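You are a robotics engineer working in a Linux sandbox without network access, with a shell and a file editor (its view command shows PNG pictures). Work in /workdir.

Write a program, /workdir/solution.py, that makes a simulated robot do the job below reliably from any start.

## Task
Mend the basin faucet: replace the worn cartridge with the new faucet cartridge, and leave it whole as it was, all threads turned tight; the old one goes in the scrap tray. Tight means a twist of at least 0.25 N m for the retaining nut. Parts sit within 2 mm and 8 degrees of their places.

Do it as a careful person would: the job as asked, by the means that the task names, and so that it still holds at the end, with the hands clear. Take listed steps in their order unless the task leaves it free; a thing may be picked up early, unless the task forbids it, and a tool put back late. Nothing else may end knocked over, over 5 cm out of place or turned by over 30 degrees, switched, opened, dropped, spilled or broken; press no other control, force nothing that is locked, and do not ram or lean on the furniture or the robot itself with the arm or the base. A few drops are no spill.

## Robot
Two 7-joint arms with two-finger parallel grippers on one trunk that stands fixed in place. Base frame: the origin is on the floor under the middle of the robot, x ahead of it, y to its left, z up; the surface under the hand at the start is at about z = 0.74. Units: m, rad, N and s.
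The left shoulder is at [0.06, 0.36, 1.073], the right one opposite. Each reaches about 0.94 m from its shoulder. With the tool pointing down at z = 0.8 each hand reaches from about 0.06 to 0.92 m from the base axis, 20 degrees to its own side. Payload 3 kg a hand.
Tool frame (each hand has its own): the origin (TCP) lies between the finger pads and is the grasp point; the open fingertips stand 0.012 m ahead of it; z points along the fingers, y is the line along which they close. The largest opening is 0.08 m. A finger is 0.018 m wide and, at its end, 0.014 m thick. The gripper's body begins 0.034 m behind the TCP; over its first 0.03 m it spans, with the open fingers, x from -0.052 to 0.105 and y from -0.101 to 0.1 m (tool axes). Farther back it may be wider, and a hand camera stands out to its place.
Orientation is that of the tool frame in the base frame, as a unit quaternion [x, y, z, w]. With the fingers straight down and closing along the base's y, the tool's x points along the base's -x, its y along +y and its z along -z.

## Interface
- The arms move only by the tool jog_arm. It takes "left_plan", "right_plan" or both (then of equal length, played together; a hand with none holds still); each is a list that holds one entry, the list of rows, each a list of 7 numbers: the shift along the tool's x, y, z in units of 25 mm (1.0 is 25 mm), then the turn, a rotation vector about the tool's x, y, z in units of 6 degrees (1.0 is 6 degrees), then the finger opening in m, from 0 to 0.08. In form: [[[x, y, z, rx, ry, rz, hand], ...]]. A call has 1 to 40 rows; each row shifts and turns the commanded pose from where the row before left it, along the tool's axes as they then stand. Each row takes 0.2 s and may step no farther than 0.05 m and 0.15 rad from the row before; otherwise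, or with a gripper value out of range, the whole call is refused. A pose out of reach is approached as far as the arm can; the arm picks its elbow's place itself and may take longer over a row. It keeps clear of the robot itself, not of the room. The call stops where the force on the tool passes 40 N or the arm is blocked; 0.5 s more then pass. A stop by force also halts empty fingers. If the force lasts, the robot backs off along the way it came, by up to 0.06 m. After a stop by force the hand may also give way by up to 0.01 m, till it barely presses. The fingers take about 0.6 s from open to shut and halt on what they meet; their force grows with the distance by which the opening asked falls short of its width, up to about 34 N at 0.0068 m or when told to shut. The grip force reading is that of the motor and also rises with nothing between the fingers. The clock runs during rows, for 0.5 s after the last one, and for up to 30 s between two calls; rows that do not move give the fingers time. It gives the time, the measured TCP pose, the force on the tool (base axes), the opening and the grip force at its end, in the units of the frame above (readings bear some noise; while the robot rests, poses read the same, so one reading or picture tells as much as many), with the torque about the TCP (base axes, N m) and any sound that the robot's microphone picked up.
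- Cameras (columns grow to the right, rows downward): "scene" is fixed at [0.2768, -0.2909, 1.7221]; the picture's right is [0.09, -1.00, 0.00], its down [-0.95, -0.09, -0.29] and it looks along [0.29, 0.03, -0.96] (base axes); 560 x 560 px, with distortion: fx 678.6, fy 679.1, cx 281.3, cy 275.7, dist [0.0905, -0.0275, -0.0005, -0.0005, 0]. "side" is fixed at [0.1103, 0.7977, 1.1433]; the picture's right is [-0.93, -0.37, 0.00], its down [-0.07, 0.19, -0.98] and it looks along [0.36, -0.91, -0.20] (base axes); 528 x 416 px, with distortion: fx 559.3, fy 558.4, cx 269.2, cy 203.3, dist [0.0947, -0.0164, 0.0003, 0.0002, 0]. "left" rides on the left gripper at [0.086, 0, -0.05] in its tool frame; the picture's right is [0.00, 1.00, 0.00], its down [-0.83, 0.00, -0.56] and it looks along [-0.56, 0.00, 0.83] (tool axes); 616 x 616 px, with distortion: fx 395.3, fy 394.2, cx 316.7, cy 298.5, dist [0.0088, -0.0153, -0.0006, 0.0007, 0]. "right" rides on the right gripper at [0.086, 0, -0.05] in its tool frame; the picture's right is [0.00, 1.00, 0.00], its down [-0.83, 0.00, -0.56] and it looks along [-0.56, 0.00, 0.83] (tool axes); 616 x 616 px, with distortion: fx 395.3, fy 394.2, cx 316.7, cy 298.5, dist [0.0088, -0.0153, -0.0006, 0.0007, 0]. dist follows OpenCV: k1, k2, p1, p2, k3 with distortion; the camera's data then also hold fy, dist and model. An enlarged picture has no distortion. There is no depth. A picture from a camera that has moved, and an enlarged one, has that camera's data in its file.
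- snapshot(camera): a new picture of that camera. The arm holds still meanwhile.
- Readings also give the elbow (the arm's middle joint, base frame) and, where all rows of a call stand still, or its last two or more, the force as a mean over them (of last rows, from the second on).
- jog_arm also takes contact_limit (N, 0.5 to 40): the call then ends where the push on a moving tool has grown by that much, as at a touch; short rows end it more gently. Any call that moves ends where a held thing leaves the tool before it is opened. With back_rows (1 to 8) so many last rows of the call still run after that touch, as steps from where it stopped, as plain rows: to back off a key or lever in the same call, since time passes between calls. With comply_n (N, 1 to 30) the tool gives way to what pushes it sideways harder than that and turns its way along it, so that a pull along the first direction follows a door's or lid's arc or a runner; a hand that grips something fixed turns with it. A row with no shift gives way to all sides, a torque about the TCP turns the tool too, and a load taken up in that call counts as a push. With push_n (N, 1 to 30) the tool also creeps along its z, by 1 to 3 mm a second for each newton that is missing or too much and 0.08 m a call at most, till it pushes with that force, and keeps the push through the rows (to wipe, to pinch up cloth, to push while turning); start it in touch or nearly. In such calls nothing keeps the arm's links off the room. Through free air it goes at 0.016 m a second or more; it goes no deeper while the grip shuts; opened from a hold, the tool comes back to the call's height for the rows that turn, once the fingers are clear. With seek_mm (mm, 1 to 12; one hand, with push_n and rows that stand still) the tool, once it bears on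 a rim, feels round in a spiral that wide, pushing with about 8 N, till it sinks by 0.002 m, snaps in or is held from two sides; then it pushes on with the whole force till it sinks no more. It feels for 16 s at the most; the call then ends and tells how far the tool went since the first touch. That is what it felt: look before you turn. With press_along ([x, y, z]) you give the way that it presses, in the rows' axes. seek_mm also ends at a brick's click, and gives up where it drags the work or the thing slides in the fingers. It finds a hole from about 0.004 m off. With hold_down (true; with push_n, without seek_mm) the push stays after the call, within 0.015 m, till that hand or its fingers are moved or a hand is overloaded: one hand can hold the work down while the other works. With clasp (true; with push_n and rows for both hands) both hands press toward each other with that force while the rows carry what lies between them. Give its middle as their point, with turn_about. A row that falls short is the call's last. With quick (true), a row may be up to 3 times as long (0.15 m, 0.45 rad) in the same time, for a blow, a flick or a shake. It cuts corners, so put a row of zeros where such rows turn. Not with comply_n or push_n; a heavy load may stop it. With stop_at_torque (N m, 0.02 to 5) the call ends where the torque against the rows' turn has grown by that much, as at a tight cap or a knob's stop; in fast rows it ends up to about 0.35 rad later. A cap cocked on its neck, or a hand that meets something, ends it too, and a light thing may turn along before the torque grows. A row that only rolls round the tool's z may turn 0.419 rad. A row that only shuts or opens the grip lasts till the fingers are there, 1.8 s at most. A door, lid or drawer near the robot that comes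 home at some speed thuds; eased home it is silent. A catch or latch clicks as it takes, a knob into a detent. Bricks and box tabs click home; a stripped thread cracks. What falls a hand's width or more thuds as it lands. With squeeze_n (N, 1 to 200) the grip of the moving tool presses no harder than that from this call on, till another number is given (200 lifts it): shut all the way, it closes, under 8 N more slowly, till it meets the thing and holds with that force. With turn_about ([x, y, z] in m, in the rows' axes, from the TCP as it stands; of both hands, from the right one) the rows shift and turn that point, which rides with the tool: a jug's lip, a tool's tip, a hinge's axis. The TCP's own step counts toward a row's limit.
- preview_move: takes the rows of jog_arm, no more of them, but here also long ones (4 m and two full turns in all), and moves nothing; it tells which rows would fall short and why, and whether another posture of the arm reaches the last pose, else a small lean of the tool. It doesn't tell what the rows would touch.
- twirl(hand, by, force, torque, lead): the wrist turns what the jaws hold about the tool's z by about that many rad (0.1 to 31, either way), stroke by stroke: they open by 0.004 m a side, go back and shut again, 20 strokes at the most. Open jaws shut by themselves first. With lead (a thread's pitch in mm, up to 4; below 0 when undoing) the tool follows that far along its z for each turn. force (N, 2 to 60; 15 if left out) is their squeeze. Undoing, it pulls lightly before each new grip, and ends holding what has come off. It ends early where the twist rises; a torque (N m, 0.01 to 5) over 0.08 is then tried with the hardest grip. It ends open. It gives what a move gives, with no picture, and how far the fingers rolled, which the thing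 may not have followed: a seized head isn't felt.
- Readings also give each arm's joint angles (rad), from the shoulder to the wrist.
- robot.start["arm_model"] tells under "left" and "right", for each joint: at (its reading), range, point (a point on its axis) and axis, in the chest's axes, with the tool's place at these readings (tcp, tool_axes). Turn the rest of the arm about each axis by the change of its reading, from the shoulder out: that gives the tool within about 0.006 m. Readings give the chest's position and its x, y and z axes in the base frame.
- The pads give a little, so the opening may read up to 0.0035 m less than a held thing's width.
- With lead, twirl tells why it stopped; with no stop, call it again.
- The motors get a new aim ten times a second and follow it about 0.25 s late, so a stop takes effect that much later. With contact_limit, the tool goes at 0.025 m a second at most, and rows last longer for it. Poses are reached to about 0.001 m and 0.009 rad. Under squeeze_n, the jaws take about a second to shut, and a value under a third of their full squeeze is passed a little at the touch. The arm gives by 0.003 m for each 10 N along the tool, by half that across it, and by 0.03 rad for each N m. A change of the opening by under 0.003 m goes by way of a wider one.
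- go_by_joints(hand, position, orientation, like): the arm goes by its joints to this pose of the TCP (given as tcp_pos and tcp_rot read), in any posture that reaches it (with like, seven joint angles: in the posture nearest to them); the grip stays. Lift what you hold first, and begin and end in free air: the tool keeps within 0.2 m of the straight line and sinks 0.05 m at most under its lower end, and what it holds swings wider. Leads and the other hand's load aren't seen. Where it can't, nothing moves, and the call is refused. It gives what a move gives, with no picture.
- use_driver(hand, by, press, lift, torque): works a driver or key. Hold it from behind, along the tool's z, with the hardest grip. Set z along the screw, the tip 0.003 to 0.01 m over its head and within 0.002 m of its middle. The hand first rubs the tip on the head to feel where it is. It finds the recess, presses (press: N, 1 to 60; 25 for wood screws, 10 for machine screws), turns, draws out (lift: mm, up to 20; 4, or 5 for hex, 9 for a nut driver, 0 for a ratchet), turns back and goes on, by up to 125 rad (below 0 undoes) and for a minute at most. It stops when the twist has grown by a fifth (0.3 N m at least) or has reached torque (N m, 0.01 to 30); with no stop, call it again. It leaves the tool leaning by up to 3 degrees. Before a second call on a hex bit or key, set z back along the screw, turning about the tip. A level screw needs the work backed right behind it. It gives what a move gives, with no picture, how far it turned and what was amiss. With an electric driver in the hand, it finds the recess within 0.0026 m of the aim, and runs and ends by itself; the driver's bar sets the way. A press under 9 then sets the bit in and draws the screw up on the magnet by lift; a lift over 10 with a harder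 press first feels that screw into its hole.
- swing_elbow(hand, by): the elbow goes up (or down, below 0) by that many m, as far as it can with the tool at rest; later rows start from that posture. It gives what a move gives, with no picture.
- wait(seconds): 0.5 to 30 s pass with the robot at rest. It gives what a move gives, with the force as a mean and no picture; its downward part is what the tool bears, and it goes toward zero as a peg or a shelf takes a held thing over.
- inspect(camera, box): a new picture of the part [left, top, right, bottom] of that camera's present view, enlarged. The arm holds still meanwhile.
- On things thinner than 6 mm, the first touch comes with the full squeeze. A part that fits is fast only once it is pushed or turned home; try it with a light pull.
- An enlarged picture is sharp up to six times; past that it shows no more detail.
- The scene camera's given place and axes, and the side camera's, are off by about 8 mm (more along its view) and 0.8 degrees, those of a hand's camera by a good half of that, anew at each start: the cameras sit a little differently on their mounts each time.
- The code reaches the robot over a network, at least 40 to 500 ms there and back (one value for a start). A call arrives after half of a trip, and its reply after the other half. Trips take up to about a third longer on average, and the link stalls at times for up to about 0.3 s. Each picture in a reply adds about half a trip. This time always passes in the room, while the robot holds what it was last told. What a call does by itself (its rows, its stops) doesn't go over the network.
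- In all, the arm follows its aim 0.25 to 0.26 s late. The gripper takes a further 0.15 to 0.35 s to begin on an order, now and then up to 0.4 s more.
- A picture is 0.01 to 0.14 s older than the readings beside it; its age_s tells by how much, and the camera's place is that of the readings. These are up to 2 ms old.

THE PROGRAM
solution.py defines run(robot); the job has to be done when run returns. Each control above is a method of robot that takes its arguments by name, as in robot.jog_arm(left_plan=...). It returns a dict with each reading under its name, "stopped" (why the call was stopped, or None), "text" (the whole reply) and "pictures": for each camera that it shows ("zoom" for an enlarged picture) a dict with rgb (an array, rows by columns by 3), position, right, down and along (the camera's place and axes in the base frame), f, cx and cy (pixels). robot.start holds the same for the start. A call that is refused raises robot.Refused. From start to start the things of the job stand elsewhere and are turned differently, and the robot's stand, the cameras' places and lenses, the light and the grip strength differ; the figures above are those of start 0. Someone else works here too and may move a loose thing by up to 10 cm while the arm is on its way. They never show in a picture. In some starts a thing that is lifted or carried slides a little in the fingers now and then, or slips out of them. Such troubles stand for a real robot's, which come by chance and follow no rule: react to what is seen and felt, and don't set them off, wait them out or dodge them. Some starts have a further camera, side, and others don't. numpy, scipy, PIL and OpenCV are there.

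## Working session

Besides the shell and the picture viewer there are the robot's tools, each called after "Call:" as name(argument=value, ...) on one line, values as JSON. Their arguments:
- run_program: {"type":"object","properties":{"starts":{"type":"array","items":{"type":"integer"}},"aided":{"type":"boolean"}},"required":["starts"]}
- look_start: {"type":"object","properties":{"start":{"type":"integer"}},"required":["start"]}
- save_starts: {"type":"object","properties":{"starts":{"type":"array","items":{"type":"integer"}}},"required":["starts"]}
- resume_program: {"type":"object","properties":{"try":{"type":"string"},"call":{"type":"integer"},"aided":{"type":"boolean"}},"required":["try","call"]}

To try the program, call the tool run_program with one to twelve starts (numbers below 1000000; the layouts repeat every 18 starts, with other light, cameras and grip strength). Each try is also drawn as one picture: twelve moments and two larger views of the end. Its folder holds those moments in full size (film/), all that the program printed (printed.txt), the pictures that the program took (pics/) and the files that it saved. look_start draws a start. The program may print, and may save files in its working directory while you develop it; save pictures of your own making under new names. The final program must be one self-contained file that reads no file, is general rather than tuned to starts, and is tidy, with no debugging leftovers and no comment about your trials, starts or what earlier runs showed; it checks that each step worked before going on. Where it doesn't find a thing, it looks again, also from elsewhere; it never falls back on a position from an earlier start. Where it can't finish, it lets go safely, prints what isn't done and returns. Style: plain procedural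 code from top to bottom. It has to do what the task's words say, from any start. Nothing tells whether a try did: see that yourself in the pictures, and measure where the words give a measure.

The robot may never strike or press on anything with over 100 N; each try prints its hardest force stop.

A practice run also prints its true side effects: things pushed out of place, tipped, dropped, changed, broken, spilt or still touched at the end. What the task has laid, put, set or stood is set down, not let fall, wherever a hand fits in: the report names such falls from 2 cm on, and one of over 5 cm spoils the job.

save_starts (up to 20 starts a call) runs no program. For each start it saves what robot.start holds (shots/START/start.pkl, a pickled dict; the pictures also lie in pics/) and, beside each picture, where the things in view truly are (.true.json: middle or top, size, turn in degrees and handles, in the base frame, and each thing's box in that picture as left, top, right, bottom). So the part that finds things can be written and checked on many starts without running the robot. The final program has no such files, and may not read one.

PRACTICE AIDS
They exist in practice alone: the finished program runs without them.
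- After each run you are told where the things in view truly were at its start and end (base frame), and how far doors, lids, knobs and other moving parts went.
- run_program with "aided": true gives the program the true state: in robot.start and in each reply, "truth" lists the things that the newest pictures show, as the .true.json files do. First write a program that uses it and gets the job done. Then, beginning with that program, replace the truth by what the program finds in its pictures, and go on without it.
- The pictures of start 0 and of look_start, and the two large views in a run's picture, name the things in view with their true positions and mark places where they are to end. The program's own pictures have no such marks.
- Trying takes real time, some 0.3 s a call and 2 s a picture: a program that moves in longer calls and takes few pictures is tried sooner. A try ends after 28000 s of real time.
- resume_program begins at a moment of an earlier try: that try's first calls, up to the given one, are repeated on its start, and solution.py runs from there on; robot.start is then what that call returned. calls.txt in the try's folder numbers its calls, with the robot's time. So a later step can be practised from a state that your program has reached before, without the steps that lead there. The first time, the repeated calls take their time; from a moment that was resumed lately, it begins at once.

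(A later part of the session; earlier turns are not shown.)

```bash
cd /workdir && cat dev/p/g_handle.py dev/p/h_job.py dev/z_dev.py
```

```text
# ---------------------------------------------------------------- taking a part

def wrist_yaws(job, step=np.radians(10)):
    return job.neutral + np.arange(-WRIST_RANGE, WRIST_RANGE + 1e-6, step)


def within_wrist(job, yaw):
    return abs(wrap(yaw - job.neutral)) <= WRIST_RANGE + 1e-6


def tilt_of(axes):
    return np.arccos(np.clip(axes[2, 2], -1, 1))


def back_yaw(axes):
    """The way that a hand's camera looks, or the way from a part's front to its back."""
    return yaw_of(np.cross(UP, axes[:, 1] * np.sign(axes[2, 2] + 1e-9)))


def stroke_start(job, sense):
    """The hand's yaw at the start of a stroke on the nut; sense is 1 to do it up and -1 to undo it."""
    room = WRIST_RANGE - STROKE / 2
    return job.neutral + np.clip(wrap(job.yaw - job.neutral), -room, room) + sense * STROKE / 2


def fitting_axes(job, part, axes_in_hand):
    """How the hand must be turned to put the part on the faucet, or None if it can't be."""
    axes = job.faucet.axes @ axes_in_hand.T
    if part is job.nut:
        axes = turned(UP * (stroke_start(job, 1) - back_yaw(axes))) @ axes
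    return axes if within_wrist(job, back_yaw(axes)) and tilt_of(-axes) < 0.08 else None


def choose_grip(job, part):
    """The best way to grip a part as it stands or lies: the point, the tool's axes and the part's width there."""
    point, width = part.position + part.hold * part.axes[:, 2], part.width
    if abs(part.axes[2, 2]) < 0.8:
        point, width, yaws = middle_of(part), 2 * part.radius, yaw_of(part.axes[:, 2]) + np.array([0, np.pi])
    elif part is job.nut:
        yaws = wrist_yaws(job)
    else:
        turns = [0, -0.5, 0.5, np.pi, 2.64, -2.64] if part is job.lever else np.arange(4) * np.pi / 2
        yaws = back_yaw(part.axes) + np.array(turns)
    heights = np.maximum(height_map(job, 0.004, without=[part]),
                         footprint(job, placed(part.solids, part.position, part.axes)))
    points, options = hand_points(width + FINGER_ROOM), []
    for yaw in (yaw for yaw in yaws if within_wrist(job, yaw)):
        for pitch in PITCHES:
            axes = downward(yaw, pitch)
            place = np.r_[point[:2], max(point[2], job.table + 0.014 + 0.004 * abs(pitch))]
            room = clearance(job, heights, points, place, axes)
            fitting = fitting_axes(job, part, axes.T @ part.axes)
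            cost = 3 * (room < 0) - 20 * min(room, 0.0015) + 0.2 * abs(pitch) + 0.01 * abs(wrap(yaw - job.neutral))
            cost += 1 if fitting is None else 0.05 * abs(wrap(back_yaw(fitting) - job.yaw))
            cost += min(tilt_of(downward(yaw, later) @ axes.T @ part.axes) for later in PITCHES)
            cost += 0.4 * sum(np.linalg.norm(turn_between(axes, other)) < 0.35 for other in job.failed_grips)
            options.append((cost, place, axes))
    return *min(options, key=lambda option: option[0])[1:], width


def note_held(job, part):
    position, axes = tool_pose(job)
    job.held, job.held_width = part, float(reading(job, "grip_width"))
    job.in_hand = axes.T @ (part.position - position), axes.T @ part.axes


def grips(job, width):
    return width - 0.004 < reading(job, "grip_width") < width + 0.002


def come_down(job, point, axes):
    """Lowers the open fingers round a part; tells whether they got there untouched."""
    settle(job, np.r_[point[:2], job.aim[2]], axes)
    if lower_to(job, point[2], force=5, step=0.004):
        shift(job, 0.02 * UP)
        job.failed_grips.append(axes)
        return False
    return True


def take_from_table(job, part):
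    point, axes, width = choose_grip(job, part)
    job.opening = width + FINGER_ROOM
    travel(job, point + 0.035 * UP, axes)
    before = part.position
    if not check_place(job, part) or not come_down(job, point + part.position - before, axes):
        return False
    set_fingers(job, 0)
    if not grips(job, width):
        set_fingers(job, width + FINGER_ROOM)
        job.failed_grips.append(axes)
        return False
    position, axes = tool_pose(job)
    part.position = part.position - axes[:, 1] * ((part.position - position) @ axes[:, 1])
    if width == job.new.width:
        part.axes = turned(UP * wrap(4 * (back_yaw(axes) - back_yaw(part.axes))) / 4) @ part.axes
    check_place(job, part)
    note_held(job, part)
    return True


def take_from_faucet(job, part):
    axes = downward(stroke_start(job, -1) if part is job.nut else back_yaw(part.axes))
    point = part.position + part.hold * UP
    job.opening = part.width + FINGER_ROOM
    travel(job, point + 0.03 * UP, axes)
    keep_elbow_in(job, [(point, axes), *[(point, downward(stroke_start(job, 1)))] * (part is job.nut)])
    if not come_down(job, point, axes):
        return False
    if part is job.nut:
        undo_nut(job)
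    set_fingers(job, 0)
    if not grips(job, part.width):
        set_fingers(job, part.width + FINGER_ROOM)
        return False
    part.position = tool_pose(job)[0] - part.hold * UP
    note_held(job, part)
    return True


def lift(job):
    """Raises the held part straight up till it is clear of what it stood on or in."""
    room = clearance(job, height_map(job, 0), part_points(job.held, *job.in_hand), job.aim, job.aim_axes)
    stopped = shift(job, UP * max(0.014 - room, 0.005), step=0.005)
    if stopped:
        raise GiveUp("the " + job.held.name + " would not lift: " + stopped)


def release(job):
    part, job.held = job.held, None
    part.position, part.axes = held_pose(job)
    set_fingers(job, min(job.held_width + FINGER_ROOM, 0.08))
    shift(job, 0.03 * UP, step=0.01)


# ---------------------------------------------------------------- setting a part down

def parking_places(job, part):
    """Free places for a part and the hand around it, best first, as rows of cost, x, y and the hand's yaw."""
    scrap = footprint(job, placed([drum(0.035, 0, 0.075)], job.tray.position, np.eye(3)))
    heights = np.maximum(height_map(job, 0.012, without=[part]), scrap)
    body = part_points(part, -UP * part.hold, np.eye(3)) * [1, -1, -1]
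    points = np.vstack([hand_points(part.width + FINGER_ROOM), body])
    spots = job.faucet.position + lattice(*[np.arange(-0.32, 0.321, 0.008)] * 2, [0])
    offsets, edge = spots - job.faucet.position, map_value(job, job.edge_distance, spots)
    costs = (np.linalg.norm(offsets, axis=1) + 5 * np.maximum(offsets @ job.outward - 0.1, 0)
             + 2 * np.maximum(0.07 - edge, 0) + 5 * np.maximum(offsets @ heading(job.yaw) + 0.03, 0))
    usable = (map_value(job, heights, spots) == 0) & (edge > 0.038) & (costs < 0.6)
    spots, costs = spots[usable], costs[usable]
    places = []
    for yaw in wrist_yaws(job):
        world = spots[:, None] + UP * part.hold + points @ downward(yaw).T
        free = (world[..., 2] - job.table - map_value(job, heights, world) > -0.001).all(1)
        free &= (map_value(job, job.edge_distance, world[:, -len(body):]) > 0.005).all(1)
        places += [(cost + 0.015 * (yaw - job.neutral) ** 2, *spot[:2], yaw)
                   for cost, spot in zip(costs[free], spots[free])]
    if not places:
        raise GiveUp("no room was found for the " + part.name)
    return np.array(sorted(places))[:3000]


def leave_room_for_nut(job, places):
    """The lever's parking places, each weighed with the best place that it leaves for the nut."""
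    nuts = parking_places(job, job.nut)
    across = np.c_[-np.sin(nuts[:, 3]), np.cos(nuts[:, 3])]
    nut_and_fingers = nuts[:, None, 1:3] + [[-0.045], [0], [0.045]] * across[:, None]
    for place in places:
        handle = -heading(place[3])[:2]
        offsets = nut_and_fingers - place[1:3]
        gaps = np.linalg.norm(offsets - np.clip(offsets @ handle, 0, 0.08)[..., None] * handle, axis=2)
        place[0] += nuts[(gaps > [0.048, 0.066, 0.048]).all(1), 0].min(initial=1.0)
    return places[np.argsort(places[:, 0])]


def choose_set_down(job, places, level):
    """The hand's pose that stands the held part at one of the places, as upright as the hand can."""
    part, options = job.held, []
    body = part_points(part, *job.in_hand)
    points = np.vstack([hand_points(min(job.held_width + FINGER_ROOM, 0.08)), body])
    for pitch in PITCHES:
        lowest = (body @ downward(0, pitch)[2]).min()
        if (points @ downward(0, pitch)[2]).min() < lowest - 1e-6:
            continue
        for yaw in wrist_yaws(job):
            axes = downward(yaw, pitch)
            part_axes, middle = axes @ job.in_hand[1], axes @ middle_of(part, job.in_hand)
            for cost, x, y, wanted in places:
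                cost += tilt_of(part_axes) + 0.1 * abs(wrap((yaw if part is job.nut else back_yaw(part_axes)) - wanted))
                options.append((cost, np.array([x - middle[0], y - middle[1], level - lowest]), axes))
    heights = height_map(job, 0.007)
    for _, position, axes in sorted(options, key=lambda option: option[0]):
        if clearance(job, heights, points, position, axes) > -0.001:
            return position, axes
    raise GiveUp("no way was found to set the " + job.held.name + " down")


def set_down(job, position):
    """Lowers the held part till it stands, and lets go of it."""
    if job.aim[2] > position[2] + 0.025:
        lower_to(job, position[2] + 0.02, force=5, step=0.005)
    if not lower_to(job, position[2] - 0.015):
        raise GiveUp("the " + job.held.name + " found nothing to stand on")
    release(job)


def park(job):
    places = parking_places(job, job.held)
    if job.held is job.lever and on_axis(job, job.nut):
        places = leave_room_for_nut(job, places)
    position, axes = choose_set_down(job, places[np.unique(np.int32(np.geomspace(1, len(places), 60))) - 1], job.table)
    travel(job, position, axes)
    set_down(job, position)


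def put_in_tray(job):
    for _ in range(4):
        before = job.tray.position
        position, axes = choose_set_down(job, [(0, *before[:2], job.yaw)], job.table + TRAY_FLOOR)
        travel(job, position + 0.045 * UP, axes)
        if not spot(job, job.tray, look(job)):
            break
        if np.linalg.norm(job.tray.position - before) < 0.012:
            return set_down(job, position)
    park(job)
    find(job, job.tray)


# ---------------------------------------------------------------- the nut's thread

def stroke(job, sense, step, **options):
    """Grips the nut and turns it; gives how far the hand turned and why it stopped."""
    before = tool_pose(job)[1]
    stopped = jog(job, [[0] * 7] * (not job.held) + roll_rows(sense * STROKE, step, 0), **options)
    job.held, job.opening = None, 0
    return abs(turn_between(before, tool_pose(job)[1])[2]), stopped


def swing_back(job, sense, rise):
    """Opens the fingers and takes them round to the start of the next stroke."""
    job.opening, axes = job.nut.width + 0.012, downward(stroke_start(job, sense))
    jog(job, [[0] * 6 + [job.opening]] + roll_rows(turn_between(job.aim_axes, axes)[2], 0.3, job.opening))
    settle(job, job.faucet.position + UP * (NUT_SEAT + job.nut.hold + rise), axes)


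def undo_nut(job):
    """Unscrews the nut till it follows a light pull."""
    rise = job.nut.position[2] - job.table - NUT_SEAT
    for _ in range(20):
        angle, _ = stroke(job, -1, 0.3)
        rise = min(rise + angle / (2 * np.pi) * THREAD_PITCH, max(rise, THREAD_LENGTH))
        if rise > THREAD_LENGTH - 0.0005 and grips(job, job.nut.width) \
                and not shift(job, 0.007 * UP, step=0.002, contact_limit=6):
            return
        swing_back(job, -1, rise)
    raise GiveUp("the nut would not come off")


def do_up_nut(job):
    """Screws the held nut down till a fresh grip can't turn it farther; tells whether it got so tight."""
    rise, resisted = THREAD_LENGTH, False
    for count in range(20):
        angle, stopped = stroke(job, 1, 0.135, stop_at_torque=TIGHT, **({} if count else {"push_n": 5}))
        rise = max(rise - angle / (2 * np.pi) * THREAD_PITCH, 0)
        tight = resisted and "torque" in (stopped or "") and angle < 0.3
        resisted = "torque" in (stopped or "")
        if tight:
            break
        swing_back(job, 1, rise)
    set_fingers(job, job.nut.width + FINGER_ROOM)
    shift(job, 0.03 * UP, step=0.01)
    job.nut.position = job.faucet.position + UP * (NUT_SEAT + rise)
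    return tight


# ---------------------------------------------------------------- putting a part on the faucet

def lower_into_place(job, lenient):
    """Lowers the held part onto its seat. Where it catches, it is raised a little and tried beside."""
    part = job.held
    seat_point = job.faucet.position + UP * part.seat
    for count, nudge in enumerate(NUDGES):
        if count % 3 == 0:
            axes = fitting_axes(job, part, job.in_hand[1])
            if axes is None:
                return False
            if count:
                lift(job)
            travel(job, seat_point - axes @ job.in_hand[0], axes)
            if not measure_held(job) and not lenient:
                return False
        axes = fitting_axes(job, part, job.in_hand[1])
        if axes is None:
            return False
        goal = seat_point + axes @ (np.r_[nudge, 0] - job.in_hand[0] * [1, 0, 1])
        settle(job, np.r_[goal[:2], job.aim[2]], axes)
        lower_to(job, goal[2] - 0.003, force=3.5, step=0.0016)
        if tool_pose(job)[0][2] - goal[2] < part.slack:
            return True
        shift(job, 0.004 * UP, step=0.002)
    return False


def press_lever_home(job):
    """Presses the held lever onto the stem; tells whether it then withstands a light pull."""
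    shift(job, -0.008 * UP, step=0.001, contact_limit=14)
    fast = bool(shift(job, 0.005 * UP, step=0.0006, contact_limit=2.5))
    shift(job, -0.012 * UP, step=0.001, contact_limit=14)
    return fast


def put_on_faucet(job):
    part = job.held
    job.fast = False
    job.fittings += 1
    if not lower_into_place(job, lenient=job.fittings > 2):
        lift(job)
        park(job)
    elif part is job.nut:
        job.fast = do_up_nut(job)
    else:
        job.fast = part is job.new or press_lever_home(job)
        release(job)


# ---------------------------------------------------------------- the job

def locate(job, part):
    near_faucet = np.linalg.norm((part.position - job.faucet.position)[:2]) < 0.04 and part.position[2] > job.table + 0.05
    if not near_faucet or find_on_faucet(job, part) is None:
        part.position = np.r_[part.position[:2], job.table]
        find(job, part)


def bring(job, part, put, arrived):
    """Takes a part and puts it somewhere, then looks where it is; again till it has arrived."""
    job.failed_grips, job.fittings, job.fast = [], 0, False
    for _ in range(10):
        try:
            if (take_from_faucet if on_axis(job, part) else take_from_table)(job, part):
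                lift(job)
                put(job)
        except Slipped:
            job.held = None
            part.position, part.axes = held_pose(job)
            shift(job, 0.02 * UP, step=0.01)
        locate(job, part)
        if arrived(job, part):
            return
    raise GiveUp("the " + part.name + " could not be brought to its place")


def is_off(job, part):
    return not on_axis(job, part)


def is_scrapped(job, part):
    return is_off(job, part) and in_tray(job, middle_of(part))


def is_fitted(job, part):
    fitted = job.fast and on_axis(job, part) and abs(part.position[2] - job.table - part.seat) < 0.0016 \
        and (part is not job.lever or abs(wrap(back_yaw(part.axes) - job.yaw)) < 0.12)
    if fitted:
        seat(job, part)
    return fitted


def look_over_the_work(job):
    find_faucet(job)
    views = measure_faucet(job) + survey(job)
    learn_table_colour(job, views[-2:])
    map_table(job, views)
    for item in (job.tray, job.new):
        for view in views[-2:]:
            spot(job, item, view)
    for item in (job.tray, job.new):
        find(job, item)


def mend_faucet(job):
    look_over_the_work(job)
    for part in (job.lever, job.nut):
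        bring(job, part, park, is_off)
        job.to_do.pop(0)
    bring(job, job.old, put_in_tray, is_scrapped)
    job.to_do.pop(0)
    for part in (job.new, job.nut, job.lever):
        find(job, part)
        bring(job, part, put_on_faucet, is_fitted)
        job.to_do.pop(0)


def stand_clear(job):
    """Sets down what the hand may still hold, opens it and takes it away."""
    troubles = GiveUp, Slipped, job.robot.Refused
    with suppress(*troubles):
        if job.held:
            lift(job)
            park(job)
    with suppress(*troubles):
        if job.held:
            lower_to(job, job.table, force=5, step=0.004)
    job.held = None
    with suppress(*troubles):
        set_fingers(job, 0.08)
        draw_back(job, job.hand)


def run(robot):
    job = SimpleNamespace(robot=robot, last=robot.start, mount=np.zeros(6), table=0.74, held=None, to_do=[
        "take the lever off", "take the nut off", "put the worn cartridge in the scrap tray",
        "put the new cartridge in", "screw the nut tight", "press the lever on"])
    make_things(job)
    use_hand(job, "right")
    try:
        mend_faucet(job)
    except (GiveUp, robot.Refused) as why:
        print("Stopped:", why)
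        print("Not done:", "; ".join(job.to_do))
    stand_clear(job)


import pickle as _pickle, re as _re
JOB, _CALLS, _LINES = [], [], []
np.set_printoptions(linewidth=200, suppress=True)


def LOG(*a):
    _LINES.append("%6.1f #%d " % (_Proxy.t, len(_CALLS)) + " ".join(str(x) for x in a))


class _Proxy:
    t = 0

    def __init__(self, robot):
        self._r, self.start, self.Refused = robot, robot.start, robot.Refused

    def __getattr__(self, name):
        def call(**kw):
            r = getattr(self._r, name)(**kw)
            rec = dict(r)
            if rec.get("pictures"):
                rec["pictures"] = {c: {**p, "rgb": cv2.imencode(".png", p["rgb"])[1]} for c, p in r["pictures"].items()}
            job = JOB[0] if JOB else None
            state = None
            if job is not None and rec.get("pictures"):
                state = dict(held=job.held and job.held.name, in_hand=getattr(job, "in_hand", None), hand=getattr(job, "hand", None),
                             last={k: v for k, v in job.last.items() if k != "pictures"},
                             things={t.name: (t.position, t.axes) for t in (job.faucet, job.tray, *job.parts)})
            _CALLS.append((name, kw, rec, state))
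            _Proxy.t = r.get("time_s", _Proxy.t)
            if "right_elbow" in r and r["right_elbow"][1] < -0.405:
                LOG("ELBOW", r["right_elbow"])
            if "passed its limit" in (r.get("stopped") or ""):
                LOG("FORCE", r["stopped"][:80])
            odd = [l for l in r["text"].split("\n") if _re.search("heard|sound|click|thud|crack|short", l, _re.I)]
            if odd:
                LOG("TEXT", odd)
            return r
        return call


def _truth(name):
    name = {"lever": "faucet lever", "nut": "retaining nut", "new cartridge": "faucet cartridge"}.get(name, name)
    for n, kw, r, st in _CALLS[::-1][:3]:
        for t in r.get("truth") or []:
            if t["name"] == name and "centre" in t and r.get("pictures"):
                axes = turned(UP * np.radians(t["yaw"] - (0 if name == "scrap tray" else 90)))
                off = {"faucet lever": [0.031, 0, 0.0157], "retaining nut": [0, 0, 0.012], "scrap tray": [0, 0, 0.0175]}.get(name, [0.0015, 0, 0.033])
                return np.array(t["centre"]) - axes @ off, axes, t["tilt"]


def _where(job, it):
    if it.position is None:
        return ""
    p, a = held_pose(job) if it is job.held else (it.position, it.axes)
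    s = "%s at %s y%.0f t%.0f" % (it.name, ((p - job.faucet.position) @ job.faucet.axes * 1000).round(1), np.degrees(wrap(back_yaw(a) - job.yaw)), np.degrees(tilt_of(a)))
    t = _truth(it.name)
    if t:
        s += " ERR %s y%.1f truetilt %s" % (((p - t[0]) * 1000).round(1), np.degrees(wrap(back_yaw(a) - back_yaw(t[1]))), t[2])
    return s


def _trace(name, show):
    f = globals()[name]

    def g(*a, **k):
        if not JOB:
            JOB.append(a[0])
        try:
            r = f(*a, **k)
        except Exception as e:
            LOG("!!", name, repr(e))
            raise
        s = show(r, *a, **k)
        if s is not None:
            LOG(name, s)
        return r
    globals()[name] = g


_trace("make_things", lambda r, j: None)
_trace("measure_faucet", lambda r, j: "%s %.2f" % (j.top.round(4), np.degrees(j.yaw)))
_trace("find", lambda r, j, it: _where(j, it))
_trace("find_on_faucet", lambda r, j, it: "%s %s" % (r if r is None else round(r * 1000, 1), _where(j, it)))
_trace("check_place", lambda r, j, it: "%s %s" % (r, _where(j, it)))
_trace("measure_held", lambda r, j: "%s %s inhand %s" % (r, _where(j, j.held), (j.in_hand[0] * 1000).round(1)))
_trace("choose_grip", lambda r, j, it: "yaw %.0f pitch %.0f" % (np.degrees(back_yaw(r[1])), np.degrees(tilt_of(-r[1]))))
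_trace("choose_set_down", lambda r, j, *a: "%s yaw %.0f pitch %.0f" % (((r[0] - j.faucet.position) @ j.faucet.axes).round(3), np.degrees(back_yaw(r[1])), np.degrees(tilt_of(-r[1]))))
_trace("take_from_table", lambda r, j, it: None if r else "FAILED")
_trace("take_from_faucet", lambda r, j, it: None if r else "FAILED")
_trace("lower_to", lambda r, j, *a, **k: _where(j, j.held) if j.held and k.get("force") == 3.5 else None)
_trace("lower_into_place", lambda r, j, **k: r)
_trace("press_lever_home", lambda r, j: r)
_trace("stroke", lambda r, j, sense, *a, **k: "%.0f %s" % (np.degrees(r[0]), r[1][30:60]) if r[1] else None)
_trace("do_up_nut", lambda r, j: r)
_trace("bring", lambda r, j, it, *a: "DONE " + it.name)
_trace("travel", lambda r, *a: None)
_trace("lift", lambda r, *a: None)
_run = run


def run(robot):
    try:
        _run(_Proxy(robot))
    except Exception:
        import traceback
        LOG(traceback.format_exc())
        print("CRASH")
    LOG("END")
    open("log.txt", "w").write("\n".join(_LINES) + "\n")
    _pickle.dump((_CALLS, {k: v for k, v in vars(JOB[0]).items() if k not in ("robot", "last")}), open("calls.pkl", "wb"))
```

```bash
cd /workdir && cat dev/mk.sh && sh dev/mk.sh && wc solution.py
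```

```text
cd /workdir; cat dev/p/[a-y]_*.py "$@" dev/z_dev.py > solution.py; python3 -c "import ast;ast.parse(open('solution.py').read())"; python3 -m pyflakes solution.py 2>/dev/null
```

Call:
run_program(starts=[0], aided=true)

```text
start 0: the program ran to its end; ended at 493 s after 219 calls; force stops 0; side effects: none; picture: runs/021_start0/film.png
truly, at the start (base frame, m): faucet cartridge middle [0.546, -0.277, 0.773], turned -152.0 degrees; retaining nut middle [0.64, -0.32, 0.839], turned -90.0 degrees; faucet lever middle [0.609, -0.32, 0.88], turned -90.0 degrees; worn cartridge middle [0.638, -0.32, 0.843], turned -90.0 degrees; scrap tray top [0.554, -0.123, 0.744], turned -123.0 degrees; number zero tile middle [0.525, 0.017, 0.789], turned -90.0 degrees; number three tile middle [0.525, 0.058, 0.789], turned -90.0 degrees; number nine tile middle [0.525, 0.099, 0.789], turned -90.0 degrees; number one tile middle [0.525, 0.14, 0.789], turned -90.0 degrees; oak number board middle [0.65, 0.14, 0.757], turned -90.0 degrees; scrap tray middle [0.554, -0.123, 0.757], turned -123.0 degrees; number six tile middle [0.525, 0.181, 0.789], turned -90.0 degrees; tile holder middle [0.525, 0.14, 0.754], turned -90.0 degrees; number zero tile middle [0.525, 0.222, 0.789], turned -90.0 degrees; measuring jug middle [0.22, -0.773, 1.02], turned 180.0 degrees; number eight tile middle [0.525, 0.263, 0.789], turned -90.0 degrees
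truly, at the end (base frame, m): faucet cartridge middle [0.638, -0.32, 0.843], turned -90.0 degrees; retaining nut middle [0.64, -0.32, 0.839], turned -85.0 degrees; faucet lever middle [0.609, -0.319, 0.88], turned -91.0 degrees; worn cartridge middle [0.553, -0.123, 0.777], turned -95.0 degrees; scrap tray top [0.554, -0.123, 0.744], turned -123.0 degrees; number six tile middle [0.525, 0.181, 0.789], turned -90.0 degrees; number zero tile middle [0.525, 0.222, 0.789], turned -90.0 degrees; number one tile middle [0.525, 0.14, 0.789], turned -90.0 degrees; number eight tile middle [0.525, 0.263, 0.789], turned -90.0 degrees; number nine tile middle [0.525, 0.099, 0.789], turned -90.0 degrees; number three tile middle [0.525, 0.058, 0.789], turned -90.0 degrees; number zero tile middle [0.525, 0.017, 0.789], turned -90.0 degrees; tile holder middle [0.525, 0.14, 0.754], turned -90.0 degrees
```

```bash
cd /workdir && cat runs/021_start0/log.txt; cat runs/021_start0/printed.txt; ls runs/021_start0
```

```text
  35.5 #19 measure_faucet [ 0.6401 -0.3199  0.8886] -0.23
  54.8 #27 find scrap tray at [  86.5 -196.2    0. ] y-124 t0 ERR [ 0.3 -0.4  0.4] y179.2 truetilt 0
  60.5 #31 find new cartridge at [ 93.3 -41.7   0. ] y-62 t0 ERR [ 0.2  0.4 -0.1] y-0.2 truetilt 0
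  77.1 #36 TEXT ['heard: pop']
  77.1 #36 choose_set_down [0.08  0.096 0.014] yaw 75 pitch 0
 104.2 #46 find lever at [79.4 97.7  0. ] y76 t0 ERR [ 0.8  0.6 -0.4] y-0.3 truetilt 0
 104.2 #46 bring DONE lever
 188.3 #85 choose_set_down [0.152 0.081 0.018] yaw 35 pitch 0
 210.5 #94 find nut at [152.4  80.    0. ] y-155 t0 ERR [ 0.3  0.7 -0.1] y-167.9 truetilt 0
 210.5 #94 bring DONE nut
 226.4 #99 choose_set_down [ 0.087 -0.196  0.067] yaw -5 pitch 0
 244.0 #109 find worn cartridge at [  85.8 -196.9    4. ] y-5 t0 ERR [ 0.6  0.4 -0.1] y-0.4 truetilt 0
 244.0 #109 bring DONE worn cartridge
 256.3 #113 find new cartridge at [ 93.2 -41.5   0. ] y-62 t0 ERR [ 0.3  0.3 -0.1] y-0.3 truetilt 0
 256.3 #113 choose_grip yaw -62 pitch 0
 264.6 #115 check_place True new cartridge at [ 93.5 -41.3   0. ] y-62 t0 ERR [ 0.1  0.1 -0.1] y-0.3 truetilt 0
 272.1 #120 check_place True new cartridge at [ 93.  -41.6  -0. ] y-62 t0 ERR [ 0.5 -0.7 -0.1] y-0.4 truetilt 0
 278.7 #123 measure_held True new cartridge at [  0.1  -1.6 110.6] y0 t1 ERR [ 0.5  0.6 -0.5] y-0.1 truetilt 0 inhand [ 0.4  0.4 62.7]
 287.2 #125 lower_to new cartridge at [-0.  -0.7 70.2] y0 t0 ERR [  0.6  -0.3 -40.9] y-0.1 truetilt 0
 287.2 #125 lower_into_place True
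 292.7 #130 find_on_faucet -0.0 new cartridge at [ 1.5 -0.2 70. ] y0 t1 ERR [-0.9  0.3 -0.1] y-0.2 truetilt 0
 292.7 #130 bring DONE new cartridge
 296.7 #134 find nut at [152.3  80.3   0. ] y-177 t0 ERR [ 0.4  0.4 -0.1] y169.6 truetilt 0
 296.7 #134 choose_grip yaw 35 pitch 0
 305.1 #136 check_place True nut at [152.7  79.9   0. ] y-177 t0 ERR [-0.   0.8 -0.1] y169.6 truetilt 0
 311.2 #140 check_place True nut at [152.5  79.2   0. ] y-177 t0 ERR [ 0.3  0.5 -0.1] y168.6 truetilt 0
 323.2 #144 measure_held True nut at [  1.2   0.6 136.3] y-162 t0 ERR [-0.1  0.5  0.2] y168.9 truetilt 0 inhand [ 0.1  0.5 19.6]
 332.0 #146 lower_to nut at [ 0.1 -0.6 91.6] y-162 t0 ERR [  1.    1.7 -44.5] y169.0 truetilt 0
 332.0 #146 lower_into_place True
 415.4 #177 stroke 94 : the torque grew by the amoun
 420.7 #180 stroke 0  the torque grew by the amount
 424.3 #182 do_up_nut True
 427.6 #185 find_on_faucet -0.3 nut at [-0.4 -0.1 86.7] y-0 t0 ERR [ 0.4  0.2 -0.4] y-5.2 truetilt 0
 427.6 #185 bring DONE nut
 431.7 #189 find lever at [79.4 97.9  0. ] y76 t0 ERR [ 0.7  0.4 -0.4] y-0.3 truetilt 0
 431.7 #189 choose_grip yaw 76 pitch 0
 440.1 #193 check_place True lever at [79.8 97.9  0. ] y76 t0 ERR [ 0.4  0.5 -0.4] y-0.2 truetilt 0
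 447.2 #198 check_place True lever at [78.5 98.9  0. ] y76 t0 ERR [ 0.1 -0.5 -0.4] y0.6 truetilt 0
 460.2 #203 measure_held True lever at [  0.6   0.8 150.9] y0 t0 ERR [-0.5 -0.2 -0.5] y0.8 truetilt 1 inhand [ 2.2 -0.1 12.8]
 465.7 #205 lower_to lever at [ -0.3  -0.6 133.9] y0 t0 ERR [  0.3   1.2 -17.5] y0.8 truetilt 1
 471.2 #208 lower_to lever at [  0.4  -0.2 125.3] y0 t0
 471.2 #208 lower_into_place True
 474.0 #209 TEXT ['heard: snap']
 478.2 #211 press_lever_home True
 484.0 #216 find_on_faucet -0.1 lever at [  0.    0.  123.9] y-1 t0 ERR [ 0.1 -0.4 -0.5] y-0.5 truetilt 0
 484.0 #216 bring DONE lever
 492.4 #219 END
calls.pkl
calls.txt
film
film.png
log.txt
pics
printed.txt
solution.py
```

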